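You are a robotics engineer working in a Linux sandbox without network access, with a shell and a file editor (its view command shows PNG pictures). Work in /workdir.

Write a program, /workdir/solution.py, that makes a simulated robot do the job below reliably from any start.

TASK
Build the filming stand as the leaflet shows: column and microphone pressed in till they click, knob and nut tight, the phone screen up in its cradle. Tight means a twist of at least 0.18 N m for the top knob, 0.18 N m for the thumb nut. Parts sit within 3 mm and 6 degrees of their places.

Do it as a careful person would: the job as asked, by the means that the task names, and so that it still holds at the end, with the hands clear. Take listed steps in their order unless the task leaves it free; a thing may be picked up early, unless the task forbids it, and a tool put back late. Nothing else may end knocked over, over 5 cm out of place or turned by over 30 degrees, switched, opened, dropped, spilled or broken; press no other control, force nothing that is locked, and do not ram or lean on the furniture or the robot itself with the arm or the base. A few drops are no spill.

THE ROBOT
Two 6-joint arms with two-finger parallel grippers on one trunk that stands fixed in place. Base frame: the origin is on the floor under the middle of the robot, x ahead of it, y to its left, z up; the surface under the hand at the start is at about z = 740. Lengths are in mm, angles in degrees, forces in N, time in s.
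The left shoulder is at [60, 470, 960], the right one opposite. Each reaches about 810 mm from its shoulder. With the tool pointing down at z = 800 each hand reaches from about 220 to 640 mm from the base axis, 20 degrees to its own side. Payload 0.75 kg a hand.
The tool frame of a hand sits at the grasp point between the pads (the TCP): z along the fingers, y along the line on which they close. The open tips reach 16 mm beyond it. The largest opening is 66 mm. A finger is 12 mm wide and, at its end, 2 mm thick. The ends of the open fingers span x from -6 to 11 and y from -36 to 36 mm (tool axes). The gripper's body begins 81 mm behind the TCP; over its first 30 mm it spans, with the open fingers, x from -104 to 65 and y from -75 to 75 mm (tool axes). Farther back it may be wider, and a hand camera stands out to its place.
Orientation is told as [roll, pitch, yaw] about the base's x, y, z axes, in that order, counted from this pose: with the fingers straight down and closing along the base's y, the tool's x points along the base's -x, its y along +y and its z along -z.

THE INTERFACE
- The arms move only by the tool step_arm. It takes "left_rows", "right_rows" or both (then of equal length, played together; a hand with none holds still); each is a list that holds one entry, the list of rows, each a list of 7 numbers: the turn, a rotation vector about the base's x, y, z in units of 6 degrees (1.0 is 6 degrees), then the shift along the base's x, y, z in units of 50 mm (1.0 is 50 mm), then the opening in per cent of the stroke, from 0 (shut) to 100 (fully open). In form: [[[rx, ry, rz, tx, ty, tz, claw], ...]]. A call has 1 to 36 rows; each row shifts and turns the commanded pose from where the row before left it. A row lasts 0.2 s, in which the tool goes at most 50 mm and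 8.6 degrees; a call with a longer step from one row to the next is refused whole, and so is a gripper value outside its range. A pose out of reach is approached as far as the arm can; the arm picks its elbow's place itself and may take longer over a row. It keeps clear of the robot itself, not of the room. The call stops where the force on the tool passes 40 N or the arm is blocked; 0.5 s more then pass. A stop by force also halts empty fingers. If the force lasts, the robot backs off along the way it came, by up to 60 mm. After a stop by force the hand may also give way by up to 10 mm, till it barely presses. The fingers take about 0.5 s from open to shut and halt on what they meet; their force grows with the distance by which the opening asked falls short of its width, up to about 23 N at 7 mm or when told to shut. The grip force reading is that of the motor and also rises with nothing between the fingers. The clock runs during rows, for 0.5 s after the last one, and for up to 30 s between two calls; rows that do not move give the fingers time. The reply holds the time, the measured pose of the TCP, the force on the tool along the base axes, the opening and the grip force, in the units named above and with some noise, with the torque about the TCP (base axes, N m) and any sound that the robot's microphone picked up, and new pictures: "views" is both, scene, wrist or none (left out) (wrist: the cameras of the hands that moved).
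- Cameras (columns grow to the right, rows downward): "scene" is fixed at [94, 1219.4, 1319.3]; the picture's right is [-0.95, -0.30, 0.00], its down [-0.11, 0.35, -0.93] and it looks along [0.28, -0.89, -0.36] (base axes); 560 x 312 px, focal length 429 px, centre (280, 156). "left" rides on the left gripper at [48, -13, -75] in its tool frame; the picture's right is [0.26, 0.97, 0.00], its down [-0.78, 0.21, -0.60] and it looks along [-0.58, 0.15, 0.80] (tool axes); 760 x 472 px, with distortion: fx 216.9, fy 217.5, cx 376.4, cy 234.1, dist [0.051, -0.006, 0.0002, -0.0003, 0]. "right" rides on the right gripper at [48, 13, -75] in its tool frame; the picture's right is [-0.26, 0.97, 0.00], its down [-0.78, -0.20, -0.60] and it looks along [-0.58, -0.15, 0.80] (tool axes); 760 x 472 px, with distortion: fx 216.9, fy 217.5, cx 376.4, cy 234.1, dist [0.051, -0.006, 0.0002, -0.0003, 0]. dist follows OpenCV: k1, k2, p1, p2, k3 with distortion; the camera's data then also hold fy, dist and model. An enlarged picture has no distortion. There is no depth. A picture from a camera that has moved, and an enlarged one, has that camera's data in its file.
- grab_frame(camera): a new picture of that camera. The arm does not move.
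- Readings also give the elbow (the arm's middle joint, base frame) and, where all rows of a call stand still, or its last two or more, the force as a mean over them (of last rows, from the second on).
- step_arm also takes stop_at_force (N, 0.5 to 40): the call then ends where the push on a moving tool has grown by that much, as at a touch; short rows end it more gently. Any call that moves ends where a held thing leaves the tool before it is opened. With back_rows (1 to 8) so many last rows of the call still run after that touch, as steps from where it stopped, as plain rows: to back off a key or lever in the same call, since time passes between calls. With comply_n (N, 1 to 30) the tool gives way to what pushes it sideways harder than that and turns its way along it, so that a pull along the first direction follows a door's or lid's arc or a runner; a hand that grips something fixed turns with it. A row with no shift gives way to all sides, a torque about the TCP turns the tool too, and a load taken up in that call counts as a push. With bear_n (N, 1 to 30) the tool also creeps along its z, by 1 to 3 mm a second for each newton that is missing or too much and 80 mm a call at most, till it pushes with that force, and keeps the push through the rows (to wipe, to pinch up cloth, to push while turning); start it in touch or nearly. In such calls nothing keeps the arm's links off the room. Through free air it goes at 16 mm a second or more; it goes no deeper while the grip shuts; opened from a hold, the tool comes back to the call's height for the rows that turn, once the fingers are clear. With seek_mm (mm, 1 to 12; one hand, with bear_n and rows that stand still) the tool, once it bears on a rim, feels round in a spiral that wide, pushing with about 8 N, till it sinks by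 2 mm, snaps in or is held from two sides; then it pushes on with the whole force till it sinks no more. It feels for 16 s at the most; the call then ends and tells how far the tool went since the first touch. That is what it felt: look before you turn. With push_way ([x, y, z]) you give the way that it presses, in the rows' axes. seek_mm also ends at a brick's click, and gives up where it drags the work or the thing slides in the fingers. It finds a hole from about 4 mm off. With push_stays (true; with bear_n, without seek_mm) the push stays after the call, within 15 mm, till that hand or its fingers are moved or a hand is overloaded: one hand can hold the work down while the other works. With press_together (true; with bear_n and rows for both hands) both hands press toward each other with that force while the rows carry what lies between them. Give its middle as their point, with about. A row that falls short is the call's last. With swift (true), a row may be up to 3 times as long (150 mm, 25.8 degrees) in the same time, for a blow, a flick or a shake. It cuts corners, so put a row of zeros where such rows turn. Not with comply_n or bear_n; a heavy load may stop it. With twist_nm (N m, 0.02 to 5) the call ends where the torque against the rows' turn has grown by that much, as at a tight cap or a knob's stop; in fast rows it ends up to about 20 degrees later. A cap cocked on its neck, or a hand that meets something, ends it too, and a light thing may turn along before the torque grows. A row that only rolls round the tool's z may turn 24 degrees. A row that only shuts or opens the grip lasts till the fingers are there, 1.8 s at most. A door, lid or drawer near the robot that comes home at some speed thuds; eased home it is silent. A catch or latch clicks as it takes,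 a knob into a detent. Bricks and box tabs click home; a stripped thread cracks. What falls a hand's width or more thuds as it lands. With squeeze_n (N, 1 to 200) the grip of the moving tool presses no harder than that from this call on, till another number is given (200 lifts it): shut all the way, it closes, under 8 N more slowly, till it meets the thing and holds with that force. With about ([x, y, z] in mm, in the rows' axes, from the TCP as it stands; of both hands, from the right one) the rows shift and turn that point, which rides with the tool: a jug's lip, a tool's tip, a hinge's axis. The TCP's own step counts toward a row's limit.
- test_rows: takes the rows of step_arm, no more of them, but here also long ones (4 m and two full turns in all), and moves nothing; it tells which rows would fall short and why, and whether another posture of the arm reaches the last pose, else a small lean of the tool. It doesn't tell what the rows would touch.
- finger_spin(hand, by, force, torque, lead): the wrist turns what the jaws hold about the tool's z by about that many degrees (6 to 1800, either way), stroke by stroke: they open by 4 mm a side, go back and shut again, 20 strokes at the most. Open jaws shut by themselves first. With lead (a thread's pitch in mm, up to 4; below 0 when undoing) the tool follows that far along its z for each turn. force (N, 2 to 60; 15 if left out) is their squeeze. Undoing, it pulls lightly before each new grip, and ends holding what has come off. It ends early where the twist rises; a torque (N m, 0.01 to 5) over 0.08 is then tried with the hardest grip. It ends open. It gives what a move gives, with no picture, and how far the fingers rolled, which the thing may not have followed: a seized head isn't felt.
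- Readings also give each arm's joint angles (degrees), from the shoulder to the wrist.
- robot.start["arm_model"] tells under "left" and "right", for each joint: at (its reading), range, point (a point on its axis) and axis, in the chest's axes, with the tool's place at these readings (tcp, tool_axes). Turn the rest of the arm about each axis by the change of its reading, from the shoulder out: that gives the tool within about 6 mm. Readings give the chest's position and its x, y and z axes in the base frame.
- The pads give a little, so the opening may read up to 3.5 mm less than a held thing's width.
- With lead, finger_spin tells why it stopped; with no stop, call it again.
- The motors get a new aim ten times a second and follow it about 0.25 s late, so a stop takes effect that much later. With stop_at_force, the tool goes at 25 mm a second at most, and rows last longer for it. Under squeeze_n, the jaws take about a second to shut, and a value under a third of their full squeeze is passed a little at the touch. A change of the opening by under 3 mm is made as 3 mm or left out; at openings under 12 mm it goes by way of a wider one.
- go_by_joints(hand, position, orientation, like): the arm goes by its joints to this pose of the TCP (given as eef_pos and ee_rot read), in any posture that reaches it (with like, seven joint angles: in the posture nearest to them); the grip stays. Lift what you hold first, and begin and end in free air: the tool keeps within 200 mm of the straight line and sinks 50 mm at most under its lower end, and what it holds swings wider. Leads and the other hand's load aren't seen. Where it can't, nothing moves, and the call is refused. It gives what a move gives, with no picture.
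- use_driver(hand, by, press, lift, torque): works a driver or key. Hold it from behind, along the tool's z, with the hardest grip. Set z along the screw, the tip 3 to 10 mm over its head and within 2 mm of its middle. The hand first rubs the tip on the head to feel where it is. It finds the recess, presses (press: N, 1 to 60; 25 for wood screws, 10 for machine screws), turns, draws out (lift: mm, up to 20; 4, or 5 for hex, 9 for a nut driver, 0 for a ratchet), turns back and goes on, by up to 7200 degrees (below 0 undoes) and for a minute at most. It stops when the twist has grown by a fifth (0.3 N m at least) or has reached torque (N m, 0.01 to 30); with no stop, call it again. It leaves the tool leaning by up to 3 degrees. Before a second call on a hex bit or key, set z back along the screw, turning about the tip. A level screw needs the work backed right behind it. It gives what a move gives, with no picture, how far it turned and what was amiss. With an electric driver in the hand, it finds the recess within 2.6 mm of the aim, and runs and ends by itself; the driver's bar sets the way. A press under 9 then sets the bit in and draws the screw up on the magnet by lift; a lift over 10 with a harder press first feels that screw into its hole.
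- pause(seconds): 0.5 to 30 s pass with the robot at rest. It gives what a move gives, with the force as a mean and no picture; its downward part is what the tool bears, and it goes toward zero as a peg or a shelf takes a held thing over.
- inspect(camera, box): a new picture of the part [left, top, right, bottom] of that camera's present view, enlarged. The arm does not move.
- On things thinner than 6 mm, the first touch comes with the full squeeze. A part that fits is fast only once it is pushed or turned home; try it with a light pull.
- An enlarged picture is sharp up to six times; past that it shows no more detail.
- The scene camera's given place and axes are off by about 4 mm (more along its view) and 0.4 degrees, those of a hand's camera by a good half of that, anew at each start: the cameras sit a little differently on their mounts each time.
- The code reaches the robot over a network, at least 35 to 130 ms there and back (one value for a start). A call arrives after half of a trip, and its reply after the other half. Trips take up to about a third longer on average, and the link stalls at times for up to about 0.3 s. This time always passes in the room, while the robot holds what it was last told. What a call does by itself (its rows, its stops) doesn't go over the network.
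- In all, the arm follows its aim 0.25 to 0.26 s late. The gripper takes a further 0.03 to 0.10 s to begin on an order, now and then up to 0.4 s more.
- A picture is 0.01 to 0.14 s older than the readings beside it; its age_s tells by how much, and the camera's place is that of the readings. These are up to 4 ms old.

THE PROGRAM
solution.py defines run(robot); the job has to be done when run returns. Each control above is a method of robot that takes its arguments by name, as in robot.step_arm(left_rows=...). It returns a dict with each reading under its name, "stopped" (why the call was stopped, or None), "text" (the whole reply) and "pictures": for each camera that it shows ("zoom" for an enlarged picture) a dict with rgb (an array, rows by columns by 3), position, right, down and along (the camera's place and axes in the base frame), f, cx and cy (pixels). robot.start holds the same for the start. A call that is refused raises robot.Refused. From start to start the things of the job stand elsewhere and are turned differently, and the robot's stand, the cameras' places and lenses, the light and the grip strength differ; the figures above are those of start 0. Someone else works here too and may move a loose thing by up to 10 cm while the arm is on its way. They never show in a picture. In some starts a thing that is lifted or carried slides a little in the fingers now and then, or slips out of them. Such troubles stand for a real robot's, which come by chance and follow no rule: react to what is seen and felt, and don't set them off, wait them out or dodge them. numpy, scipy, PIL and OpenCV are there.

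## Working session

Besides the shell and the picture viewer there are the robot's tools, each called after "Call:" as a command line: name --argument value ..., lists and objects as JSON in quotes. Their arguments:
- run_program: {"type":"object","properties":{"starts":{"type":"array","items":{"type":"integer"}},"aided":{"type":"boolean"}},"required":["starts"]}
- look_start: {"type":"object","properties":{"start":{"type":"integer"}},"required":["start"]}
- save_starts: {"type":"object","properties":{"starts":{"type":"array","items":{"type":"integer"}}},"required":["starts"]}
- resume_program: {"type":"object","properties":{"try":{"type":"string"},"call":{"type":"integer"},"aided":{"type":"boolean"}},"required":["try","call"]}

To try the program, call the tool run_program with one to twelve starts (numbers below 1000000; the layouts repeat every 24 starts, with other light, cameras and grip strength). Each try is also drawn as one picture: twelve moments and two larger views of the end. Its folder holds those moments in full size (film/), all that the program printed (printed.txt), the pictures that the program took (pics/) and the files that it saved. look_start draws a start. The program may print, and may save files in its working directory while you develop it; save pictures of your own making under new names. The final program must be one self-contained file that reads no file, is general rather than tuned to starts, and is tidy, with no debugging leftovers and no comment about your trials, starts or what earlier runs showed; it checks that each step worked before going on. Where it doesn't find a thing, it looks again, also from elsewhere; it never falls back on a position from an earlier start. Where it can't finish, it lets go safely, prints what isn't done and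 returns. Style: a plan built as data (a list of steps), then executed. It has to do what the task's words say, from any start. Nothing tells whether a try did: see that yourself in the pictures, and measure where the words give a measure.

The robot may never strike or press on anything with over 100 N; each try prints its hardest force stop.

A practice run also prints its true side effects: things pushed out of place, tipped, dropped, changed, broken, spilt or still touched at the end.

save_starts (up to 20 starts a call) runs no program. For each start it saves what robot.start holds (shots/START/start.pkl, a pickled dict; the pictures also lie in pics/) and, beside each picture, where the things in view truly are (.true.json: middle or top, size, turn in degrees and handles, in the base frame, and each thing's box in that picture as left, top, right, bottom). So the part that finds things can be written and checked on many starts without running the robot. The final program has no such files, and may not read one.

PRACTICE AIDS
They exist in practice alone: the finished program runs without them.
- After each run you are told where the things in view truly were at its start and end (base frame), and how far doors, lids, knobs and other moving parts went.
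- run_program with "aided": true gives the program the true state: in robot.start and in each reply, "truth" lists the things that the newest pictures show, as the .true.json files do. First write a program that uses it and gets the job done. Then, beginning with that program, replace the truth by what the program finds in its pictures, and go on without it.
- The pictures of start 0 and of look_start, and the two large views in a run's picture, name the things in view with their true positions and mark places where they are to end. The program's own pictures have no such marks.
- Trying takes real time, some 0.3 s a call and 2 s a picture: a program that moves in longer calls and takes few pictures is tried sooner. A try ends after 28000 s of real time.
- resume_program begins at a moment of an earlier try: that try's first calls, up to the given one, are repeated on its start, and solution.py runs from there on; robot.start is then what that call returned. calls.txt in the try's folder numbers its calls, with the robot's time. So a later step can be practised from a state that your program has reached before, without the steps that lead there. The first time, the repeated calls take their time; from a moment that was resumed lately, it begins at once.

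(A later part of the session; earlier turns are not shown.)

```bash
cd /workdir && cat src/j_scout.py src/k_fitting.py
```

```text
# ---------------------------------------------------------------------------
# Looking
# ---------------------------------------------------------------------------
PARKED = np.array([-8.0, -20.0, 105.0, 0.0, 90.0, 0.0])
# Where the right hand looks over its half of the table from: x, y, azimuth and tilt (the left one's are mirrored),
# and how these change from one round of looking to the next
LOOKOUTS = [(-120, -260, 0, 12), (-20, -400, 75, 15), (30, -300, 140, 0), (-40, -140, -70, 5), (-150, -150, 35, 25)]
DETOURS = [(0, 0, 0, 0), (30, -90, -35, 5), (-50, 70, 40, 10)]
HAND_DOUBT, SEAT_DOUBT = (1.5, 1.5, 1.5, 0.25, 0.25, 0.25), (0.3, 0.3, 0.5, 0.4, 0.4, 0.8)
BASE_DOUBT, GRIP_DOUBT = (1.5, 1.5, 0.1, 0.03, 0.03, 0.6), (2, 0.6, 2, 1.5, 3, 1.5)
GOOD_FIT, FAIR_FIT = 0.68, 0.52


class Scout:
    """Keeps the room's picture of the world true."""

    def __init__(self, robot, room):
        self.robot, self.room, self.seats = robot, room, {}

    def park(self, arm):
        if np.abs(arm.q - PARKED).max() > 3:
            self.room.travel(arm, PARKED)

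    def shoot(self, arm):
        whole = arm.picture()
        return Shot(arm, [whole, arm.picture(whole.ground(np.array([(190, 10), (570, 250)])))])

    def sweep(self, arm, detour):
        """Shots of the arm's half of the table from all its lookouts."""
        shots = []
        for x, y, azimuth, tilt in np.add(LOOKOUTS, detour):
            T = shifted(aimed(azimuth * arm.sign, tilt), (x, y * arm.sign, 280))
            inward = unit((arm.root[:3, 3] - T[:3, 3]) * (1, 1, 0))
            q = arm.joints(shifted(T, np.outer(np.arange(0, 300, 10), inward)))
            q[:, 4:] = q[:, 4:].clip(JOINT_LOW[4:] + 5, JOINT_HIGH[4:] - 5)
            movers = arm.movers(np.nan_to_num(q), Arm.STROKE, arm.load)
            room = clearance(movers, self.room.obstacles() + arm.other.bodies, 30)
            costs = strain(q) + np.arange(len(q)) + crowding(room, 15, 30, 5)
            if np.isfinite(costs.min()):
                with suppress(Trouble):
                    self.room.travel(arm, q[costs.argmin()])
                    shots.append(self.shoot(arm))
                self.room.check_load(arm)
        self.park(arm)
        return shots

    def survey(self):
        """Finds the mat, calibrates the arms on it and finds the things."""
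        room, mat = self.room, mat_in(self.robot.start["pictures"]["scene"])
        if mat is None:
            for arm in room.arms:
                self.park(arm)
            mat = mat_in(self.robot.grab_frame(camera="scene")["pictures"]["scene"])
        if mat is None:
            raise Trouble("the mat is nowhere to be seen")
        for arm in room.arms:
            arm.told_root = inv(mat) @ arm.shoulder
            arm.calibrate()
        room.locate_stand()
        shots = []
        for arm in room.arms:
            for detour in DETOURS:
                own = self.sweep(arm, detour)
                if calibrate_on_mat(arm, own) >= 3:
                    break
            else:
                raise Trouble(f"the {arm.side} camera doesn't show the mat clearly")
            shots += own
        room.locate_stand()
        self.take_stock(shots)

    def take_stock(self, shots=()):
        """Finds the base and all loose things afresh, looking from elsewhere as long as one is missing."""
        room, shots = self.room, list(shots)
        for detour in DETOURS:
            if any(detour) or not shots:
                shots += [shot for arm in room.arms for shot in self.sweep(arm, detour)]
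            if not self.seek(shots):
                break
        if not room.built:
            raise Trouble("the base is nowhere to be seen")

    def seek(self, shots):
        """Finds the things in these shots; returns how many are missing."""
        room, missing = self.room, 0
        search = Search(shots, [])
        things = [search.leaflet()]
        base = search.find("base", [body.T for body in room.built[:1]])
        if base is None:
            return len(KINDS)
        room.built = room.built or [base]
        room.built[0].T = pose(base.place * (1, 1, 0), spin(2, yaw_of(base.T)))
        things += room.built
        search, held = Search(shots, things), [arm.held for arm in room.arms if arm.held]
        for kind in KINDS:
            wanted = max(1, sum(step.part == kind and step.action == "fit" for step in PLAN))
            for _ in range(wanted - sum(body.name == kind for body in things + held)):
                body = search.find(kind, [body.world for body in room.loose(kind) if body not in held])
                things += [body] * bool(body)
                missing += not body
        room.things = things + held
        return missing

    def match(self, views, part, doubt, starts):
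        """Fits a part to the views from each of these poses, the likeliest first; returns whether it was found."""
        before, rated = part.T, []
        for start in starts:
            part.T = start
            score = fit(views, [part], {part: doubt}, self.room.things, (5, 3, 1.5, 1))[part]
            strayed = norm(apply(part.T, part.shape.middle) - apply(start, part.shape.middle))
            rated.append((merit_of(score) - 0.07 * bool(rated) - 0.02 * max(strayed - 5, 0), part.T))
            if rated[-1][0] > GOOD_FIT:
                break
        merit, T = max(rated, key=lambda entry: entry[0])
        part.T = T if merit > FAIR_FIT else before
        return merit > FAIR_FIT

    def look_at(self, arm, part):
        """Measures a standing part afresh; returns whether it is still about where it was."""
        view = arm.picture(apply(part.world, part.shape.hull * 1.15))
        starts = [part.T, *shifted(part.T, circle(7, 0, n=6))]
        return self.match([view], part, (3, 3, 1, 1, 1, 3), starts)

    def look_at_load(self, arm):
        """Measures how a part lies in the fingers, where it may have slid or swung; returns whether it was found."""
        part = arm.held
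        view = arm.picture(apply(part.world, part.shape.hull * 1.15))
        slides = [(0, 0, 0), *(circle(7, 0, n=6)[:, [0, 2, 1]]), *(circle(14, 0, n=8)[:, [0, 2, 1]])]
        slips = [(slide, 0) for slide in slides]
        slips += [(0, angle * side) for angle in range(10, 91, 10) for side in (-1, 1)]
        starts = [pose(PINCH + slide, spin(1, angle)) @ pose(-PINCH) @ part.T for slide, angle in slips]
        starts[1:1] = part.T @ spin(2, [-15, 15, -30, 30] if KINDS[part.name][1] == 90 else [])
        return self.match([view], part, GRIP_DOUBT, starts)

    def study(self, arms, host, mouth, span, radii=(3, 1.5, 0.8)):
        """Measures, by the cameras of these arms, how the built and the held parts lie around the mouth."""
        room, base = self.room, self.room.built[0]
        held = [arm.held for arm in arms if arm.held]
        points = mouth + span * np.vstack([circle(1, -0.5, n=8), circle(1, 1, n=8)])
        views = [arm.picture(points) for arm in arms] + [arm.picture() for arm in arms if len(arms) == 1]
        near = [body for body in room.built
                if body.shape.distance(apply(inv(body.world), mouth[None]), 200)[0] < 2 * span]
        free = {base: BASE_DOUBT, **{arm.hand: HAND_DOUBT for arm in arms}, **{part: GRIP_DOUBT for part in held}}
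        free.update({body: SEAT_DOUBT for body in host.chain() + near if body is not base})
        scores = fit(views, held + near, free, room.things, radii, self.seats)
        for arm in arms:
            arm.keep_trim()
        return {body: merit_of(score) for body, score in scores.items()}

    def gauge(self, step, part, arms):
        """Measures how a part that was let go lies to its seat, first by these arms' cameras, then from elsewhere.

        Returns the step from the seat to the part, or None if the part isn't there."""
        room, seat = self.room, pose(step.seat)
        for arm in [None] * bool(arms) + room.arms:
            if arm:
                hiders = [body for body in room.standing if body is not part]
                shown = apply(part.world, part.shape.skin[part.shape.skin[:, 2] > part.shape.middle[2]])
                q, arms = room.vantage(arm, shown[thinned(len(shown), 30)], hiders), [arm]
                if q is None:
                    continue
                room.travel(arm, q)
            part.T = self.seats[part]
            merits = self.study(arms, part, apply(part.world, part.shape.middle), step.span, (5, 3, 1.5, 0.8))
            if merits[part] > GOOD_FIT:
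                return gap(seat, part.T)
            heights = np.arange(0, step.clear + 4, 4)
            points = apply(part.parent.world @ shifted(seat, np.outer(heights, Z)), part.shape.hull).reshape(-1, 3)
            starts = [part.T, *shifted(seat, np.outer(heights, Z))]
            if self.match([arm.picture(points) for arm in arms], part, (2, 2, 3, 4, 4, 4), starts):
                return gap(seat, part.T)
        return None
# ---------------------------------------------------------------------------
# Bringing a held part into its seat
# ---------------------------------------------------------------------------
class Fitting:
    """A held part over its seat. Heights count from the seat; offsets and leans are in the host's axes."""

    def __init__(self, scout, step, host, hold):
        self.scout, self.step, self.host, self.hold = scout, step, host, hold
        self.arm, self.part, self.watchers = hold.arm, hold.arm.held, [hold.arm]
        self.seat = pose(step.seat)

    def tool_at(self, height, offset=0 * Z, lean=0 * Z):
        return self.host.world @ nudged(self.seat, np.append(height * Z + offset, lean)) @ inv(self.part.T)

    @property
    def miss(self):
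        return gap(self.seat, inv(self.host.world) @ self.part.world)

    @property
    def height(self):
        return self.miss[2]

    @property
    def mouth(self):
        return apply(self.host.world @ self.seat, (self.step.gate + self.step.clear) / 2 * Z)

    def post_watcher(self):
        """Brings the other arm's camera to where it sees the seat from the side."""
        room, arm, hold = self.scout.room, self.arm, self.hold
        points = self.mouth + np.vstack([circle(self.step.span / 3, z, n=6) for z in (2, 12)])
        sight = unit(self.mouth - (self.tool_at(self.step.clear + 5) @ arm.camera.T)[:3, 3])
        q = room.vantage(arm.other, points, [body for body in room.standing if body is not self.host],
                         arm.movers(hold.postures, hold.opening), sight)
        if q is not None:
            with suppress(Blocked):
                if np.abs(q - arm.other.q).max() > 0.5:
                    room.travel(arm.other, q)
                self.watchers = room.arms

    def check(self, radii=(3, 1.5, 0.8)):
        """Measures the part, which may have slid in the fingers, and the stand afresh; both must show."""
        study = partial(self.scout.study, self.watchers, self.host, self.mouth, self.step.span, radii)
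        merits = study()
        if merits[self.part] < GOOD_FIT and self.scout.look_at_load(self.arm):
            merits = study()
        if min(merits.pop(self.part), max(merits.values())) < FAIR_FIT:
            raise Trouble(f"the {self.step.part} doesn't show clearly over its seat")

    def move(self, *stations):
        """Goes in touch through these stations (height, offset, lean), a millimetre or two a row."""
        tools = [self.arm.hand.T] + [self.tool_at(*station) for station in stations]
        self.arm.trace(np.vstack([between(a, b, 4) for a, b in zip(tools, tools[1:])]), 2, free=False)

    def bearings(self):
        """The ways in which the part may lean, the easiest first."""
        room, step = self.scout.room, self.step
        ways = spin(2, step.bearings)[:, :3, 0]
        q = self.arm.joints(np.array([self.tool_at(step.gate, 0 * Z, LEAN * np.cross(Z, way)) for way in ways]))
        space = clearance(self.arm.movers(np.nan_to_num(q), self.arm.width), room.obstacles(), 10)
        costs = np.minimum(strain(q), 30) + crowding(space, 0, 10, 20) + np.where(leeway(q) > -2, 0, np.inf)
        return [ways[i] for i in np.argsort(costs) if np.isfinite(costs[i])]

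    def drop_in(self, offset):
        gate = self.step.gate
        self.arm.settle(self.tool_at(gate + 1.5 + 2.2 * (self.step.clear > gate), offset), 0.8, 3)
        self.move((gate - 6, offset))

    def lean_in(self, way):
        """Leans the part so that its low side dips past the rim, draws that side to the wall and rights the part."""
        gate, girth, lean = self.step.gate, self.step.girth, LEAN * np.cross(Z, way)
        draw, dip = np.sign(girth) * way, abs(girth) * np.radians(LEAN)
        slack = np.clip(abs(girth) / 3, 1.1, 2.5)
        self.arm.glide(self.tool_at(gate + 8, 0 * Z, lean), 4)
        self.arm.settle(self.tool_at(gate + dip + 1.5, -slack * draw, lean), 0.9, 3)
        self.move((gate - 3, -slack * draw, lean))
        note("dipped", self.miss, gate)
        self.move((gate - 3, 3 * draw, lean))
        note("drawn", self.miss)
        self.move((gate - 4, 2.5 * draw), (gate - 7, 0 * Z))

    def rock(self, level, reach, lean, twist=0.0):
        """Bears down toward a height while going round in a small circle, leaning outward and twisting to and fro."""
        stations = [(level, reach * way, lean * np.cross(Z, way) + (-1) ** i * twist * Z)
                    for i, way in enumerate(circle(1, 0, n=4))]
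        self.move(*stations, (level,))

    def enter(self):
        """Gets the part past its gate, now straight and now leaning, and rocks it where it all but goes in."""
        step, arm = self.step, self.arm
        ways = self.bearings()
        for attempt in range(9):
            if attempt:
                arm.glide(self.tool_at(step.gate + 6), 4, free=False)
                self.check()
            with suppress(Blocked):
                if ways and (attempt % 3 != 0 if step.chamfered else attempt % 3 != 2):
                    way = ways.pop(0)
                    self.lean_in(way)
                    ways.append(way)
                else:
                    way = None
                    self.drop_in(0.25 * np.sqrt(attempt) * spin(2, 137.5 * attempt)[:3, 0])
                note("enter", attempt, way, "sank", step.gate - self.height, self.miss)
                if -2.2 <= self.height - step.gate < 1.5:
                    self.rock(step.gate - 6, 1.3, 0.8, 1.5)
                    note("enter", attempt, "rock", "sank", step.gate - self.height, self.miss)
            if self.height < step.gate - 2.2:
                return
        raise Trouble(f"the {step.part} doesn't go in")

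    def slide(self):
        """Lowers the part to where it is let go, rocking it where it sticks."""
        end, stride, stalls = self.hold.drop + self.step.proud, 6.0, 0
        while self.height > end + 1 and stalls <= self.step.rocks:
            start = self.height
            level = max(start - stride, end - 3)
            if stride < 6:
                self.rock(level, 0.7, 0.6 + stalls / 5)
            else:
                self.arm.glide(self.tool_at(level), 5, free=False)
            note("slide", stride, level, self.miss)
            stuck = start - self.height < (start - level) / 2
            stride, stalls = (5.0, stalls + 1) if stuck else (min(2 * stride, 18), stalls)

    def run(self):
        """Returns how far over its seat the part will stay when it is let go."""
        step, arm = self.step, self.arm
        self.post_watcher()
        self.check((5, 3, 1.5, 0.8))
        arm.glide(self.tool_at(step.clear + 6), 5)
        self.check()
        if step.clear > step.gate:
            arm.glide(self.tool_at(step.gate + 6), 5)
        self.enter()
        self.slide()
        height = max(self.height, 0)
        if step.twist:
            arm.stroke(self.host.world @ self.seat, self.tool_at(height - 1), step.twist, self.hold.opening)
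        return min(height, step.proud)
```

```bash
cd /workdir && cat src/l_builder.py
```

```text
# ---------------------------------------------------------------------------
# Handling parts
# ---------------------------------------------------------------------------
class Hands:
    def __init__(self, room, scout):
        self.room, self.scout, self.latest = room, scout, None

    @property
    def holder(self):
        return next((arm for arm in self.room.arms if arm.held), None)

    def approach(self, hold, goal):
        """Takes the tool of a hold to a pose, with the other arm out of its way."""
        arm, q, self.latest = hold.arm, hold.arm.joints(goal), hold
        postures = np.vstack([hold.postures, np.linspace(arm.q, np.nan_to_num(q), 6)])
        room = clearance(arm.movers(postures, Arm.STROKE, arm.load), arm.other.bodies, 40)
        if room.min() > 25 or arm.other.hold:
            with suppress(Blocked):
                return self.room.travel(arm, q, hold.opening)
        if not arm.other.hold:
            self.scout.park(arm.other)
        self.room.travel(arm, q, hold.opening)

    def sight(self, arm, part, hold):
        """Measures afresh where a part lies that the open hand is near."""
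        if part in self.room.built:
            merits = self.scout.study([arm], part, apply(part.world @ hold.grasp, PINCH), 45, (5, 3, 1.5, 0.8))
            found = merits[part] > FAIR_FIT
        else:
            found = self.scout.look_at(arm, part)
        if not found:
            raise Trouble(f"the {part.name} is not where it was")

    def reach_for(self, part, hold):
        """Brings the open fingers round a part."""
        arm = hold.arm
        self.approach(hold, shifted(part.world @ hold.grasp, BACK_OFF * hold.way))
        self.sight(arm, part, hold)
        goal, arm.hold = part.world @ hold.grasp, hold
        for distance, pace in ((22, 10), (8, 6), (0, 4)):
            arm.glide(shifted(goal, distance * hold.way), pace)
        if norm(apply(arm.hand.T, PINCH) - apply(goal, PINCH)) > 1.4 and norm(arm.settle(goal, 1.2, 3, hold.way)) > 4:
            raise Trouble(f"the fingers don't get round the {part.name}")

    def shut(self, arm):
        arm.grip(0)
        if not arm.hold.narrowest - 4 < arm.width < arm.hold.width + 4:
            raise Trouble(f"the {arm.hold.part.name} is not between the fingers")

    def withdraw(self, arm):
        """Lets go and draws the hand back."""
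        hold, part = arm.hold, arm.held
        arm.relax()
        if part:
            part.attach(None)
            arm.held = None
            arm.lag.reload()
        arm.grip(hold.opening)
        arm.glide(shifted(arm.hand.T, BACK_OFF * hold.way), 8)
        arm.relax()
        arm.hold = None

    def pick(self, part, hold):
        arm = hold.arm
        self.reach_for(part, hold)
        seen = apply(inv(arm.hand.T) @ part.world, hold.grasp[:3, 3])
        self.shut(arm)
        part.parent, part.T, arm.held = arm.hand, shifted(inv(hold.grasp), seen * (1, 0, 1)), part
        arm.lag.reload()
        arm.glide(shifted(arm.hand.T, hold.height * Z), 8)
        arm.hold = None

    def sits_right(self, hold):
        """Whether the held part lies in the fingers as the hold has it."""
        arm, part = hold.arm, hold.arm.held
        if arm.width < hold.narrowest - 5 or not self.scout.look_at_load(arm):
            raise Trouble(f"the {part.name} has slipped")
        slip = part.T @ hold.grasp
        return norm(apply(slip, PINCH) - PINCH) < 4.5 and norm(turn_of(slip)) < 8

    def carry(self, part, first, last):
        """Brings a part over its next place; returns False if it shifts in the fingers on the way."""
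        picked = not first.arm.held
        if picked:
            self.pick(part, first)
        part.T = part.T @ first.grasp @ inv(last.grasp)
        if picked and not self.sits_right(last):
            return False
        self.approach(last, shifted(last.part.T @ inv(part.T), last.height * Z))
        return self.sits_right(last)

    def set_down(self, hold):
        arm, part = hold.arm, hold.arm.held
        goal, arm.hold = hold.part.T @ inv(part.T), hold
        arm.glide(shifted(goal, 8 * Z), 8)
        arm.glide(shifted(goal, -3 * Z), 3, free=False)
        self.withdraw(arm)
        part.T = hold.part.T
        if not self.scout.look_at(arm, part):
            raise Trouble(f"the {part.name} didn't stay where it was set down")

    def put_away(self, arm):
        """Sets down what an arm holds, wherever there is room."""
        part = arm.held
        if part is None:
            return
        holds = best_detour(part, [Held(arm)], [], self.room, self.room, True)[1]
        if holds is None:
            raise Trouble(f"there is no room to set the {part.name} down")
        first, last = holds
        part.T = part.T @ first.grasp @ inv(last.grasp)
        self.approach(last, shifted(last.part.T @ inv(part.T), LIFT * Z))
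        self.set_down(last)

    def secure(self, arm):
        """Sets down what an arm holds unless it is seen to be held firmly."""
        self.room.check_load(arm)
        if arm.held and not (self.scout.look_at_load(arm) and Held(arm).is_firm):
            self.put_away(arm)

    def touch(self, part, hold):
        """Lays the hand on a built part, ready to press; returns the tool's pose."""
        self.reach_for(part, hold)
        self.shut(hold.arm)
        if hold.width == 0:
            hold.arm.glide(shifted(hold.arm.hand.T, -6 * Z), 2, free=False)
        return hold.arm.hand.T

    def back_out(self, arm):
        """Frees an arm from whatever it was at, keeping what it still holds."""
        self.room.check_load(arm)
        if arm.held and arm.hold:
            arm.glide(shifted(arm.hand.T, self.room.lift_for(arm.held, 0) * Z), 4, free=False)
        elif arm.hold:
            self.withdraw(arm)
        arm.hold = None
        arm.sync()


class Screwing:
    """A part on its thread, with the open fingers round it."""
    SHORT_STROKES = (22, 30, 14)

    def __init__(self, hands, seat, part, hold, twist):
        self.hands, self.seat, self.part, self.hold, self.twist = hands, seat, part, hold, twist
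        self.height, self.unwatched, self.aside = gap(seat, part.T)[2], 0.0, None
        self.origin = self.place_by_readings()

    def place_by_readings(self):
        return tool_pose(self.hold.arm.joints(self.part.world @ self.hold.grasp))[:2, 3]

    def stroke(self, angle):
        part, hold = self.part, self.hold
        return hold.arm.stroke(part.world, part.world @ hold.grasp, min(angle, self.twist), hold.opening)

    def sight(self):
        part, hold = self.part, self.hold
        self.hands.sight(hold.arm, part, hold)
        note("drift", self.place_by_readings() - self.origin)
        if not norm(self.place_by_readings() - self.origin) < 9:
            raise Trouble(f"the stand gives way as the {part.name} is turned")
        hold.arm.glide(part.world @ hold.grasp, 4)
        self.height, self.unwatched, self.aside = gap(self.seat, part.T)[2], 0.0, None

    def turn(self, angle):
        """One stroke with the hardest grip; returns its torque. After two turns, or a stroke that pulls the hand
        aside unlike the one before, the part is looked at afresh."""
        self.hands.shut(self.hold.arm)
        before, (torque, self.aside) = self.aside, self.stroke(angle)
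        self.height, self.unwatched = self.height - PITCH * angle / 360, self.unwatched + angle
        self.part.T = self.hands.scout.seats[self.part] = shifted(self.seat, max(self.height, 0) * Z)
        if self.unwatched > 720 or (before is not None and norm(self.aside - before) > 3.5):
            self.sight()
        return torque

    def run_down(self):
        """Turns the part in long strokes till it is all but down."""
        torques = []
        while self.height > 0.8 and (len(torques) < 3 or torques[-1] < np.median(torques) + 0.12):
            if len(torques) * self.twist / 360 * PITCH > 20:
                raise Trouble(f"the {self.part.name} doesn't go down its thread")
            torques.append(self.turn(self.twist))
            note("screw", self.height, torques[-1] - np.median(torques))

    def pull_tight(self, least):
        """Turns on in short strokes till three have met well over the least twist. The longer the part holds against
        the fingers, the less over it need be. The joints' friction, measured with open fingers, is left out."""
        self.sight()
        friction, twists = np.median([self.stroke(angle)[0] for angle in self.SHORT_STROKES]), np.zeros(0)
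        while len(twists) < 90 and (twists > 0.1).sum() < 30:
            twists = np.append(twists, self.turn(self.SHORT_STROKES[len(twists) % 3]) - friction)
            note("screw", self.height, twists[-1], "short")
            if (twists > least + max(0.08 - 0.004 * (twists > 0.1).sum(), 0)).sum() >= 3:
                return
        raise Trouble(f"the {self.part.name} doesn't get tight")


# ---------------------------------------------------------------------------
# Carrying out the steps
# ---------------------------------------------------------------------------
class Builder:
    TWISTS = (75, 50, 32, 20)

    def __init__(self, robot):
        arms = []
        for side in ("right", "left"):
            Arm(robot, side, arms)
        self.room = Room(arms)
        self.scout = Scout(robot, self.room)
        self.hands = Hands(self.room, self.scout)
        self.placed, self.watchers, self.foreseen, self.clicks = {}, arms, False, 0

    def carry_out(self, step):
        """Does a step; after any trouble it looks round afresh and tries again, another way."""
        self.room.shunned = []
        for attempt in range(6):
            try:
                if attempt:
                    self.recover()
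                return getattr(self, step.action)(step)
            except (Trouble, ValueError) as trouble:
                print(f"Trouble in '{step.action} {step.part}': {trouble}")
        raise Trouble(f"'{step.action} {step.part}' failed again and again")

    def with_each_arm(self, action):
        for arm in sorted(self.room.arms, key=lambda arm: -arm.hand.place[2]):
            with suppress(Trouble):
                action(arm)

    def recover(self):
        """Frees the hands, sets down a part that they hold badly, and finds all things afresh."""
        hands = self.hands
        self.room.shunned += [hands.latest] * bool(hands.latest)
        hands.latest, self.foreseen, self.watchers = None, False, []
        self.with_each_arm(hands.back_out)
        self.with_each_arm(hands.secure)
        self.with_each_arm(self.scout.park)
        self.scout.take_stock()
        if hands.holder:
            hands.secure(hands.holder)

    def retire(self):
        """Leaves the hands empty and clear of the work."""
        for action in (self.hands.back_out, self.hands.put_away, self.hands.back_out, self.scout.park):
            self.with_each_arm(action)

    # Fitting

    def seats(self, room, step, part, arms, grasps=None, headroom=20):
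        return [Holds(room, arm, part, room.seat(step)[1], step.clear + headroom, drop, step.twist, grasps)
                for arm in arms for drop in {0, step.drop}]

    def picks(self, room, part, manner="square"):
        return [Holds(room, arm, part, part.world, room.lift_for(part), grasps=grasps_of(part.name, manner))
                for arm in room.arms]

    def foresee(self, steps):
        """Sets aside the parts that the stand will hem in before their turn comes."""
        room, then = self.room, copy(self.room)
        then.things, then.built = list(room.things), list(room.built)
        for step in steps:
            if step.action != "fit" or step in self.placed:
                continue
            for part in then.loose(step.part)[:1]:
                if norm(part.place - room.built[0].place) < 240:
                    before, after = (min(best_carry(p)[0] for p in self.picks(r, part)) for r in (room, then))
                    if after > max(before + 40, 70):
                        holds = best_detour(part, self.picks(room, part), self.seats(then, step, part, room.arms),
                                            room, then)[1]
                        note("ASIDE", part.name, before, after, holds and holds[1].part.place)
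                        if holds:
                            if self.hands.carry(part, *holds):
                                self.hands.set_down(holds[1])
                            else:
                                self.hands.put_away(holds[0].arm)
                then.things.remove(part)
            then.built.append(Body(step.part, SHAPES[step.part], then.seat(step)[1]))
            then.things.append(then.built[-1])
        self.foreseen = True

    def legs(self, step, part, at_a_pinch):
        """Ways for a part's next leg: each a cost, two holds and whether it ends in the seat.

        At a pinch it comes lower over its seat, goes a longer way round or, if square, is fetched by its corners."""
        room, holder, headroom = self.room, self.hands.holder, 10 if at_a_pinch else 20
        picks = [Held(holder)] if holder else self.picks(room, part)
        seats = self.seats(room, step, part, room.arms, None, headroom)
        direct = self.seats(room, step, part, [holder], picks[0].grasps, headroom) if holder else seats
        options = [(*best_carry(a, b), True) for a in picks for b in direct if a.arm is b.arm]
        if holder and not picks[0].is_firm:
            options = [(cost + 300, *rest) for cost, *rest in options]
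        least = min(option[0] for option in options)
        if least > 130:
            if at_a_pinch and not holder and KINDS[part.name][1] == 90:
                picks += self.picks(room, part, "askew")
            cost, holds = best_detour(part, picks, seats, room, room, least == np.inf)
            if at_a_pinch and least == cost == np.inf:
                cost, holds = long_detour(part, picks, seats, room)
            options.append((cost + 40, holds, False))
        return options

    def choose(self, step):
        """The part for a step, the two holds of its next leg and whether that leg ends in its seat."""
        holder = self.hands.holder
        parts = [holder.held] if holder else self.room.loose(step.part)
        if not parts:
            raise Trouble(f"the {step.part} is nowhere to be seen")
        for at_a_pinch in (False, True):
            options = [(*leg, part) for part in parts for leg in self.legs(step, part, at_a_pinch)]
            _, holds, final, part = min(options, key=lambda option: option[0])
            if holds:
                return part, holds, final
        raise Trouble(f"no hand can bring the {step.part} to its place")

    def bring(self, step):
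        """Takes the step's part one leg of its way: into its seat, or to where a better grip can be had."""
        hands, room = self.hands, self.room
        part, (first, last), final = self.choose(step)
        if not hands.carry(part, first, last):
            return
        if not final:
            return hands.set_down(last)
        fitting = Fitting(self.scout, step, room.seat(step)[0], last)
        last.arm.hold, self.clicks = last, sum(arm.clicks for arm in room.arms)
        height = fitting.run()
        hands.withdraw(last.arm)
        self.lodge(step, part, height, fitting.watchers)

    def lodge(self, step, part, height, watchers):
        """Notes that a part has been left so high over its seat, and which arms' cameras look at it."""
        part.parent, part.T = self.room.seat(step)[0], shifted(pose(step.seat), height * Z)
        self.placed[step], self.scout.seats[part], self.watchers = part, part.T, watchers
        self.room.built.append(part)

    def is_seated(self, step):
        """Checks the part that was let go in a step. If it doesn't sit right, it counts as loose again."""
        part = self.placed[step]
        miss = self.scout.gauge(step, part, self.watchers)
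        note("GAUGE", step.part, miss)
        there = miss is not None and miss[2] > -3.5
        if there and norm(miss[:2]) < 2.2 and miss[2] < step.proud + 2 and np.abs(miss[3:5]).max() < 4:
            self.scout.seats[part] = shifted(pose(step.seat), miss[2] * Z * (step.proud > 0))
            return True
        self.room.built.remove(self.placed.pop(step))
        part.attach(None)
        if not there:
            self.room.things.remove(part)
            raise Trouble(f"the {step.part} is not in its seat")
        return False

    def has_fallen_in(self, step):
        """Whether a part that is missing has dropped from the fingers into its seat."""
        due = sum(later.action == "fit" and later.part == step.part for later in PLAN[PLAN.index(step):])
        if step not in self.placed and len(self.room.loose(step.part)) < due:
            self.room.things.append(Body(step.part, SHAPES[step.part]))
            self.lodge(step, self.room.things[-1], step.proud, [])
            with suppress(Trouble):
                return self.is_seated(step)
        return False

    def fit(self, step):
        hands = self.hands
        if hands.holder and hands.holder.held.name != step.part:
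            hands.put_away(hands.holder)
        if not hands.holder and self.has_fallen_in(step):
            return
        if not self.foreseen and not hands.holder:
            self.foresee(PLAN[PLAN.index(step):])
        for _ in range(7):
            if step not in self.placed:
                self.bring(step)
            if step in self.placed and self.is_seated(step):
                return
        raise Trouble(f"the {step.part} doesn't get to its seat")

    # Pressing and tightening

    def fitted(self, step):
        """The step before this one and the part that was fitted in it, which is checked afresh after a trouble."""
        fitting = PLAN[PLAN.index(step) - 1]
        if not self.watchers:
            self.fit(fitting)
        return fitting, self.placed[fitting]

    def press(self, step):
        """Presses a part down, harder and harder, till it clicks."""
        room, (fitting, part) = self.room, self.fitted(step)

        def clicked():
            return sum(arm.clicks for arm in room.arms) > self.clicks

        if not clicked():
            grasps = grasps_of(part.name, "pressing")
            options = [Holds(room, arm, part, part.world, 0, grasps=grasps) for arm in room.arms]
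            holds = min(map(best_carry, options), key=lambda option: option[0])[1]
            if holds is None:
                raise Trouble(f"no hand can press the {part.name}")
            arm, start = holds[0].arm, self.hands.touch(part, holds[0])
            if step.lead:
                arm.glide(part.world @ spin(2, 2 * step.lead - yaw_of(part.T)) @ holds[0].grasp, 2, free=False)
                start = arm.hand.T
            for force in range(4, 32, 3):
                sunk = arm.bear_down(start, force)
                note("press", force, sunk, arm.force, arm.width)
                if clicked() or sunk > 10 or norm(arm.force) > 32:
                    break
            self.hands.withdraw(arm)
        if not clicked():
            raise Trouble(f"the {part.name} didn't click")
        part.T = self.scout.seats[part] = pose(fitting.seat, spin(2, step.lead))

    def choose_turn(self, part, seat, height):
        """A hold for turning a part, the angle of its strokes, and a hold by which the other hand steadies the base."""
        room, base, found = self.room, self.room.built[0], {}
        options = [(arm, twist) for arm in room.arms for twist in self.TWISTS]

        def surcharge(i):
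            arm, twist = options[i]
            cost, turns = best_carry(Holds(room, arm, part, seat, height, twist=twist, margin=5))
            if turns is None:
                return np.inf
            swept = [Body("arm", shape, T) for shape, poses in arm.movers(turns[0].postures[::2], turns[0].opening)
                     for T in poses]
            more, braces = best_carry(Holds(room, arm.other, base, base.world, 25, keep_off=swept,
                                            grasps=grasps_of("base", "pressing")))
            found[i] = turns[0], twist, braces and braces[0]
            return cost + more

        i = cheapest([3000 / twist for _, twist in options], surcharge, 40)
        if i is None:
            raise Trouble(f"no hand can turn the {part.name}")
        return found[i]

    def tighten(self, step):
        """Screws a part down while the other hand holds the base down."""
        room, hands, (fitting, part) = self.room, self.hands, self.fitted(step)
        hold, twist, brace = self.choose_turn(part, room.seat(fitting)[1], max(part.T[2, 3] - fitting.seat[2], 0))
        note("TURN", desc(hold), twist, desc(brace), apply(brace.grasp, PINCH), part.T[2, 3] - fitting.seat[2])
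        start = hands.touch(room.built[0], brace)
        for force in (7, 14, 21):
            brace.arm.bear_down(start, force)
        hands.reach_for(part, hold)
        screwing = Screwing(hands, pose(fitting.seat), part, hold, twist)
        screwing.run_down()
        screwing.pull_tight(step.torque)
        hands.withdraw(hold.arm)
        hands.withdraw(brace.arm)
        miss = self.scout.gauge(fitting, part, [hold.arm])
        note("GAUGE", miss)
        if miss is None or miss[2] > 2:
            raise Trouble(f"the {part.name} is not down on its seat")
        self.with_each_arm(self.scout.park)
```

```bash
cd /workdir && cat src/i_grasp.py src/m_plan.py
```

```text
# ---------------------------------------------------------------------------
# Choosing how to hold a part
# ---------------------------------------------------------------------------
# Where a part may be pinched: the point, the angle from its y to the line of closing, its width there, and a cost
BITES = {
    "column": [((0, 0, z), 90, 20.1, abs(z - 95) / 3) for z in (45, 60, 78, 95, 112, 128, 142)],
    "microphone": [((0, 0, 56), 90, 22.6, 0), ((0, 0, 32), 90, 13.7, 6),
                   ((0, -4, 56), 90, 22.6, 50), ((0, -3, 32), 90, 13.7, 60)],
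    "short spacer": [((0, 0, z), 90, 29.6, abs(z - 30) / 3) for z in (18, 30, 43)],
    "long spacer": [((0, 0, z), 90, 29.6, abs(z - 38) / 4) for z in (22, 38, 52, 64)],
    "yoke": [((0, y, 9), 90, 34, abs(y) / 2.5) for y in (0, -20, 20, -40, 40, -58, 58)]
    + [((-25, y, 9), 0, 41.8, 90) for y in (-96, 96)],
    "boom": [((x, 0, 9), 0, 31.6, abs(x + 5) / 2.5) for x in (-60, -40, -20, 0, 20)],
    "washer": [((0, 0, z), 90, 30, 5 * (z - 6.5)) for z in (6.5, 7.5, 8.5)],
    "weight": [((0, 0, z), 90, 42, 4 * (z - 7)) for z in (7, 9, 11)],
    "knob": [((0, 0, z), 90, 31.4, 3 * (z - 11)) for z in (11, 14)],
    "nut": [((0, 0, z), 90, 25.5, 3 * (z - 10)) for z in (10, 13)],
    "lamp": [((0, 0, 38.5), 90, 34, 0), ((0, 0, 12), 90, 29.5, 60)],
    "cradle": [((0, y, z), 90, 57.4, abs(y) / 2 + 4 * (z - 6)) for y in (0, -14, 14) for z in (6, 8)],
    "phone": [((0, y, z), 90, 55.2, abs(y) / 2 + 4 * (z - 6.5)) for y in (0, -14, 14) for z in (6.5, 8.5)],
}
# Where a built part may be pressed down (at a width of 0: with the tips of the shut fingers), and the tool's leans
LEANS = np.union1d(np.arange(-175, 180, 10), [0])
PRESSES = {
    "column": ([((0, 0, 46), 90, 20.1, 0)] + [((0, 0, 204), angle, 7.7, 40) for angle in range(0, 90, 15)],
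               LEANS[LEANS >= 0]),
    "microphone": ([((0, 6, 85), 90, 0, 0)], np.arange(60, 81, 5)),
    "base": ([((x, y, 22), angle, 0, np.hypot(x + 15, y) / 6) for x in (-58, -22) for y in (-55, -20, 20, 55)
              for angle in range(10, 360, 20)], np.arange(15, 76, 15)),
}
# Where on a built part another may be set down for a while, and how large that may be
LEDGES = {
    "base": ([(x, y, 11.7) for x in (-58, -30, 0) for y in (-55, -25, 0, 25, 55)], 130),
    "yoke": ([(0, y, 15.6) for y in (-96, -55, 55, 96)], 25),
    "boom": ([(x, 0, 15.6) for x in (-48,)], 25),
}
# These parts are hard to measure if the hand's camera, about here in the tool frame, sees them edge on
FLAT, EYE = ("yoke", "boom", "cradle", "phone"), np.array([48.0, 0.0, -75.0])
HAND_HULL = np.vstack([palm_shape(1).hull, palm_shape(-1).hull, finger_shape(1).hull, finger_shape(-1).hull])


def lowest_of_hand(tools):
    return (tools[..., 2, :3] @ HAND_HULL.T).min(-1) + tools[..., 2, 3]


class Grasps:
    """Grasps of a kind of part: the tool's poses in the part's frame, in all its symmetries, the widths and costs.

    give: the share by which a width may shrink as the part turns in the fingers;
    spare: the least room that the open hand must leave the part."""

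    def __init__(self, kind, poses, widths, costs, give=0.0, spare=1.0):
        self.turned = spin(2, np.arange(0, 360, KINDS[kind][1] or 10)) @ poses[:, None]
        self.widths, self.costs, self.give, self.spare = np.array(widths), np.array(costs), give, spare


def askew(bites):
    """These bites of a square part, turned to take it by its corners. That will do for fetching it."""
    return [(apply(spin(2, skew), (0, -back, point[2])), angle + skew, width * np.abs(spin(2, skew)[0]).sum(),
             cost + 2 * abs(skew) + 3 * back)
            for point, angle, width, cost in bites for skew in (-30, -17, 17, 30) for back in (0, 5)]


@cache
def grasps_of(kind, manner="square"):
    """The grasps for carrying a part ("square" or "askew") or for "pressing" it."""
    leans = {0: np.arange(0, 180, 5), 90: np.arange(0, 180, 10)}.get(KINDS[kind][1], LEANS)
    bites, leans = PRESSES[kind] if manner == "pressing" else (BITES[kind], leans)
    bites = askew(bites) if manner == "askew" else bites
    tools = (spin(1, -leans)[:, None] @ DOWN @ spin(2, [0, 180])).reshape(-1, 4, 4) @ pose(-PINCH)
    poses = np.vstack([pose(point) @ spin(2, angle) @ tools for point, angle, _, _ in bites])
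    widths, costs = (np.repeat([bite[i] for bite in bites], len(tools)) for i in (2, 3))
    if kind in FLAT:
        costs = costs + 6 * np.maximum(30 - (apply(poses, EYE) - apply(poses, PINCH))[:, 2], 0)
    part = [Body(kind, SHAPES[kind], pose(z * Z)) for z in (-2, 2)]
    fingers = [(finger_shape(s), poses @ shifted(np.eye(4), np.outer(widths / 2 * s, Y))) for s in (-1, 1)]
    free = (clearance([(palm_shape(s), poses) for s in (-1, 1)], part, 3) > 0) & (clearance(fingers, part, 1) > -0.8)
    return Grasps(kind, poses[free], widths[free], costs[free], 0.25 * (manner == "askew"))


@dataclass(eq=False)
class Hold:
    """One way of holding a part at one place: the tool's pose in the part's frame, and how it comes and goes."""
    arm: Arm
    part: Body
    grasp: np.ndarray
    width: float
    narrowest: float
    postures: np.ndarray
    opening: float = 0.0
    way: tuple = (0, 0, 1)
    height: float = 0.0
    drop: float = 0.0
    cost: float = 0.0


class Holds:
    """The ways in which an arm can hold a part at a pose, carry it so high from there, and let go of it.

    drop: how far over the pose the part is let go; twist: how far the hand must be able to turn it there;
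    keep_off: more bodies to keep clear of; margin: more room for all that reaches as high as the part."""

    def __init__(self, room, arm, part, P, height, drop=0.0, twist=0.0, grasps=None, keep_off=(), margin=0.0):
        self.arm, self.grasps, self.known = arm, grasps or grasps_of(part.name), {}
        self.height, self.drop = height, drop
        self.part, self.obstacles = Body(part.name, part.shape, P), room.obstacles(part) + list(keep_off)
        self.firm = [b for b in self.obstacles if b is room.table or b in room.built or b.name.endswith("rest")]
        self.margin, level = margin, P[2, 3] + 5 if margin else np.inf
        self.firm = [body for body in self.firm if apply(body.world, body.shape.hull)[:, 2].max() < level]
        self.tools = shifted(P, drop * Z) @ self.grasps.turned
        moves = [pose(Z * rise) for rise in np.linspace(0, height - drop, int((height - drop) / 30) + 2)]
        self.turns = int(np.ceil(twist / 9))
        moves = list(P @ spin(2, np.linspace(-twist, 0, self.turns, endpoint=False)) @ inv(P)) + moves
        self.q = arm.joints(np.array(moves)[:, None, None] @ self.tools)
        smooth = np.abs(np.diff(self.q, axis=0)).max((0, 3)) < 45
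        above = lowest_of_hand(self.tools) > ground_at(P[:3, 3]) - 7
        self.bounds = np.where(smooth & above, strain(self.q).max(0) + 20 * (drop > 0), np.inf)
        for failed in room.shunned:
            alike = self.tools[..., :3, 2] @ (failed.part.T @ failed.grasp)[:3, 2] > 0.93
            self.bounds += 40 * alike * (failed.arm is arm)

    def danger(self, q, opening):
        """The cost of what the arm comes near in these postures. Fingers may all but touch what is firm."""
        palm, *fingers, forearm = self.arm.movers(q, opening)
        loose = [body for body in self.obstacles if body not in self.firm]
        room = np.minimum(clearance([palm, forearm], self.obstacles, 18), clearance(fingers, loose, 18)) - self.margin
        return crowding(room, 1, 12, 60) + crowding(clearance(fingers, self.firm, 4), 0.6, 4, 15 + 6 * self.margin)

    def best(self, g):
        """The best hold with this grasp, or None."""
        if g not in self.known:
            holds, costs = {}, self.bounds[g].copy()
            able = np.isfinite(costs)
            if able.any():
                costs[able] += self.danger(self.q[0, g, able], self.grasps.widths[g])

            def surcharge(s):
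                holds[s] = self.hold(g, s)
                return holds[s].cost - costs[s] if holds[s] else np.inf

            self.known[g] = holds.get(cheapest(costs, surcharge, 12))
        return self.known[g]

    def hold(self, g, s):
        arm, tool, width, q = self.arm, self.tools[g, s], self.grasps.widths[g], self.q[:, g, s]
        cost = self.bounds[g, s] + self.danger(q, width).max()
        back, up = -tool[:3, 2], Z - tool[:3, 1] * tool[2, 1]
        ways = ((unit(up + back), 0), (unit(up), 1), (back, 2)) if np.isfinite(cost) else ()
        options = [(way, min(width + spare, Arm.STROKE), price + extra)
                   for way, price in ways for spare, extra in ((20, 0), (10, 10))]
        paths = [arm.joints(shifted(tool, np.outer((0, 7, 15, 28, BACK_OFF), way))) for way, _, _ in options]
        bounds, dangers = [option[2] + strain(path).max() / 2 for option, path in zip(options, paths)], {}

        def surcharge(i):
            path, opening = np.vstack([q[:self.turns], paths[i]]), options[i][1]
            room = clearance(arm.movers(path, opening), [self.part], 12)
            if room.min() < self.grasps.spare:
                return np.inf
            dangers[i] = self.danger(path, opening).max() + 2 * (12 - room[-1])
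            return dangers[i]

        i = cheapest(bounds, surcharge, 12)
        if i is None:
            return None
        way, opening, _ = options[i]
        return Hold(arm, self.part, self.grasps.turned[g, s], width, width * (1 - self.grasps.give),
                    np.vstack([q, paths[i]]), opening, way, self.height, self.drop, cost + bounds[i] + dangers[i])

    @cached_property
    def costs(self):
        """For each grasp, the cost of its best hold."""
        holds = [self.best(g) for g in range(len(self.bounds))]
        return self.grasps.costs + [hold.cost if hold else np.inf for hold in holds]


class InHand:
    """Ways in which an arm has a part in its hand, wherever it got it."""

    def __init__(self, arm, part, grasps):
        self.arm, self.part, self.grasps = arm, part, grasps
        self.costs, self.bounds = grasps.costs, np.zeros((len(grasps.costs), 1))

    def best(self, g):
        width = self.grasps.widths[g]
        return Hold(self.arm, self.part, self.grasps.turned[g, 0], width, width, self.arm.q[None])


class Held(InHand):
    """The one way in which an arm holds what it has in its hand now."""

    def __init__(self, arm):
        part = arm.held
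        spare = clearance([(arm.hand.shape, arm.hand.T[None])], [part], 2)[0] - 1
        super().__init__(arm, part, Grasps(part.name, inv(part.T)[None], [arm.width + 0.8], [0], spare=spare))

    @property
    def is_firm(self):
        """Whether the pads lie square on the part, and enough of both."""
        part, pad = self.part, np.array([(x, 0, z) for x in (0, 2.4, 4.8, 7.2) for z in range(-5, 16, 2)])
        pads = [apply(inv(part.T), pad + side * (self.arm.width / 2 - 2) * Y) for side in (-1, 1)]
        is_square = (grasps_of(part.name).turned[..., :3, 1] @ part.T[1, :3]).max() > np.cos(np.radians(12))
        return is_square and all((part.shape.distance(points, 1) < 0).sum() > 4 for points in pads)


def best_carry(*places):
    """The cost of the cheapest grasp that holds at all of these places, and its holds."""
    grasps = places[0].grasps
    bounds = grasps.costs + sum(place.bounds.min(1) for place in places)

    def total(g):
        if any(place.best(g) is None for place in places):
            return np.inf
        return grasps.costs[g] + sum(place.best(g).cost for place in places)

    g = cheapest(bounds, lambda g: total(g) - bounds[g], 25)
    return (np.inf, None) if g is None else (total(g), [place.best(g) for place in places])


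def spots_for(room, part, tilts):
    """Poses in which the part could be set down so tilted for a while, and for each whether it lies on a ledge."""
    shape, period, rest = part.shape, KINDS[part.name][1], resting(part.name, tilts)
    yaws = np.arange(0, 360, 20) if any(tilts) else np.arange(0, period or 1, 15)
    grid = np.stack(np.meshgrid(np.arange(-150, 121, 30), np.arange(-600, 601, 40), [0]), -1).reshape(-1, 3)
    beyond = (np.abs(grid[:, :2]) - MAT_HALF).max(1)
    places = list(grid[beyond < -max(14, shape.radius / 3)])
    places += list(grid[(beyond > shape.radius + 5) & (grid[:, 0] > TABLE_FRONT + shape.radius)] + Z * TABLE_LEVEL)
    on_ground = len(places)
    for body in room.built:
        points, most = LEDGES.get(body.name, ([], 0))
        places += [apply(body.world, point) for point in points if shape.radius < most]
    spots = shifted(spin(2, yaws) @ rest, np.array(places)[:, None])
    ledge = np.repeat(np.arange(len(places)) >= on_ground, len(yaws))
    spots = spots.reshape(-1, 4, 4)
    free = clearance([(shape, shifted(spots, 14 * Z))], room.obstacles(part), 13) > 12
    return spots[free], ledge[free]


def best_detour(part, picks, seats, now, then, any_way_up=False):
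    """The cost of the cheapest way to a seat with a new grip at a spot between, and the holds of its first leg.

    now and then: the room as it is, and as it will be for the second leg."""
    usual, *others = KINDS[part.name][2]
    others.sort(key=lambda tilts: abs(tilt_of(resting(part.name, tilts)) - tilt_of(part.world)))
    for tilts in [usual, *others] if any_way_up else [usual]:
        cost, holds = detour(part, tilts, picks, seats, now, then)
        if holds:
            break
    return cost, holds


def long_detour(part, picks, seats, room):
    """Like best_detour, but with a new grip at two spots."""
    arms = {pick.arm for pick in picks if np.isfinite(pick.costs).any()}
    any_way = [InHand(arm, part, grasps_of(part.name)) for arm in room.arms if arm in arms]
    cost, holds = best_detour(part, any_way, seats, room, room) if arms else (np.inf, None)
    if holds:
        stage = Holds(room, holds[1].arm, part, holds[1].part.T, LIFT)
        more, holds = best_detour(part, picks, [stage], room, room, True)
        cost += more
    return cost, holds


def detour(part, tilts, picks, seats, now, then):
    """The best detour on which the part is set down so tilted."""
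    (spots, ledge), rest = spots_for(then, part, tilts), resting(part.name, tilts)
    free = clearance([(part.shape, shifted(spots, 14 * Z))], now.obstacles(part), 13) > 12
    spots, ledge = spots[free & (~ledge | (now is then))], ledge[free & (~ledge | (now is then))]

    def bounds(holds):
        result = np.full(len(spots), np.inf)
        for g in np.flatnonzero(np.isfinite(holds.costs)):
            turned = holds.grasps.turned[g, ::1 + holds.grasps.turned.shape[1] // 13]
            for chosen, tools in ((ledge, turned), (~ledge, turned[lowest_of_hand(rest @ turned) > 0])):
                if chosen.any() and len(tools):
                    costs = holds.costs[g] + strain(holds.arm.joints(spots[chosen, None] @ tools)).min(1)
                    result[chosen] = np.minimum(result[chosen], costs)
        return result

    first, second = (np.array([bounds(holds) for holds in ends] or [0 * ledge]) for ends in (picks, seats))
    neighbours = [body for body in {*now.obstacles(part), *then.obstacles(part)} if body.name not in ("table", "base")]
    room = clearance([(part.shape, spots)], neighbours, 70)
    extra = np.where(ledge, 30, 0.4 * (70 - room)) + np.linalg.norm(spots[:, :3, 3] - part.place, axis=1) / 40
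    costs, legs = first.min(0) + second.min(0) + extra, {}

    def surcharge(i):
        total = extra[i]
        for ends, bound, room in ((seats, second, then), (picks, first, now))[not seats:]:
            end = ends[bound[:, i].argmin()]
            cost, legs[i] = best_carry(end, Holds(room, end.arm, part, spots[i], LIFT, grasps=end.grasps))
            total += cost
            if legs[i] is None:
                break
        legs[i] = total, legs[i]
        return total - costs[i]

    i = cheapest(costs, surcharge, 70, 150)
    return (np.inf, None) if i is None else legs[i]
# ---------------------------------------------------------------------------
# The plan
# ---------------------------------------------------------------------------
LEAN = 7.0
CORNERS, ALL_ROUND, SIDES = (45, 135, 225, 315), tuple(range(0, 360, 45)), (90, 270)


@dataclass(frozen=True)
class Step:
    """An action with a part: to fit it (to bring it to its seat, a place in its host's frame), press or tighten it.

    clear, gate: coming down, it is free till so many mm over its seat, and is guided from so many on;
    girth: half the width of the peg that it puts in (below 0: of the hole that it puts over a peg);
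    bearings: the ways in which it may lean to get in, which is tried first unless the mouth is chamfered;
    drop: from so high it may be let fall; rocks: so often it is rocked free where it sticks;
    proud: so far over its seat it stays till it is pressed or screwed home; twist: the turn that starts its thread;
    span: how far around the seat the cameras look;
    lead: it is pressed home so many degrees turned within its play, which screwing on it turns back;
    torque: the least twist (N m) that counts as tight."""
    action: str
    part: str
    host: str = ""
    seat: tuple = ()
    gate: float = 0.0
    clear: float = 0.0
    girth: float = 0.0
    bearings: tuple = ALL_ROUND
    chamfered: bool = True
    drop: float = 0.0
    proud: float = 0.0
    rocks: int = 2
    twist: float = 0.0
    span: float = 42.0
    lead: float = 0.0
    torque: float = 0.0


PLAN = [
    Step("fit", "column", "base", (*COLUMN_AT, 14), 27.6, 27.6, 14, CORNERS, False, proud=2.5),
    Step("press", "column", lead=1.6),
    Step("fit", "microphone", "base", (*MIC_AT, 15.8), 13.8, 13.8, 3, chamfered=False, proud=2.5),
    Step("press", "microphone"),
    Step("fit", "short spacer", "column", (0, 0, 33.8), 159.4, 184, -14, CORNERS, drop=45),
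    Step("fit", "yoke", "column", (0, 0, 88.8), 104.4, 129, -14, CORNERS, rocks=8),
    Step("fit", "long spacer", "column", (0, 0, 104.8), 88.4, 113, -14, CORNERS, drop=35),
    Step("fit", "boom", "column", (0, 0, 179.8), 13.4, 38, -14, CORNERS, rocks=5),
    Step("fit", "washer", "column", (0, 0, 195.8), 21.9, 21.9, -4, drop=9),
    Step("fit", "knob", "column", (0, 0, 204.8), 12.9, 12.9, -4, proud=9, twist=20),
    Step("tighten", "knob", torque=0.18),
    Step("fit", "lamp", "yoke", (LAMP_HOLE[0], -LAMP_HOLE[1], -8), 23.7, 23.7, 14.5, chamfered=False),
    Step("fit", "lamp", "yoke", (*LAMP_HOLE, -8), 23.7, 23.7, 14.5, chamfered=False),
    Step("fit", "weight", "boom", (BOOM_STUD, 0, 15.8), 40.2, 40.2, -4, drop=27),
    Step("fit", "weight", "boom", (BOOM_STUD, 0, 27.8), 28.2, 28.2, -4, drop=15),
    Step("fit", "nut", "boom", (BOOM_STUD, 0, 39.8), 16.2, 16.2, -4, proud=13, twist=20),
    Step("tighten", "nut", torque=0.18),
    Step("fit", "cradle", "boom", (CRADLE_AT, 0, 15.8), 5.7, 5.7, -4, SIDES, span=70),
    Step("fit", "phone", "cradle", (0, 0, 7.4), 6.9, 6.9, 25, (0, 180), span=70),
]


def run(robot):
    builder, left = Builder(robot), list(PLAN)
    try:
        builder.scout.survey()
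        while left:
            builder.carry_out(left[0])
            left.pop(0)
    except Trouble as trouble:
        print(f"Giving up: {trouble}. Not done:", ", ".join(f"{step.action} {step.part}" for step in left))
    builder.retire()
```

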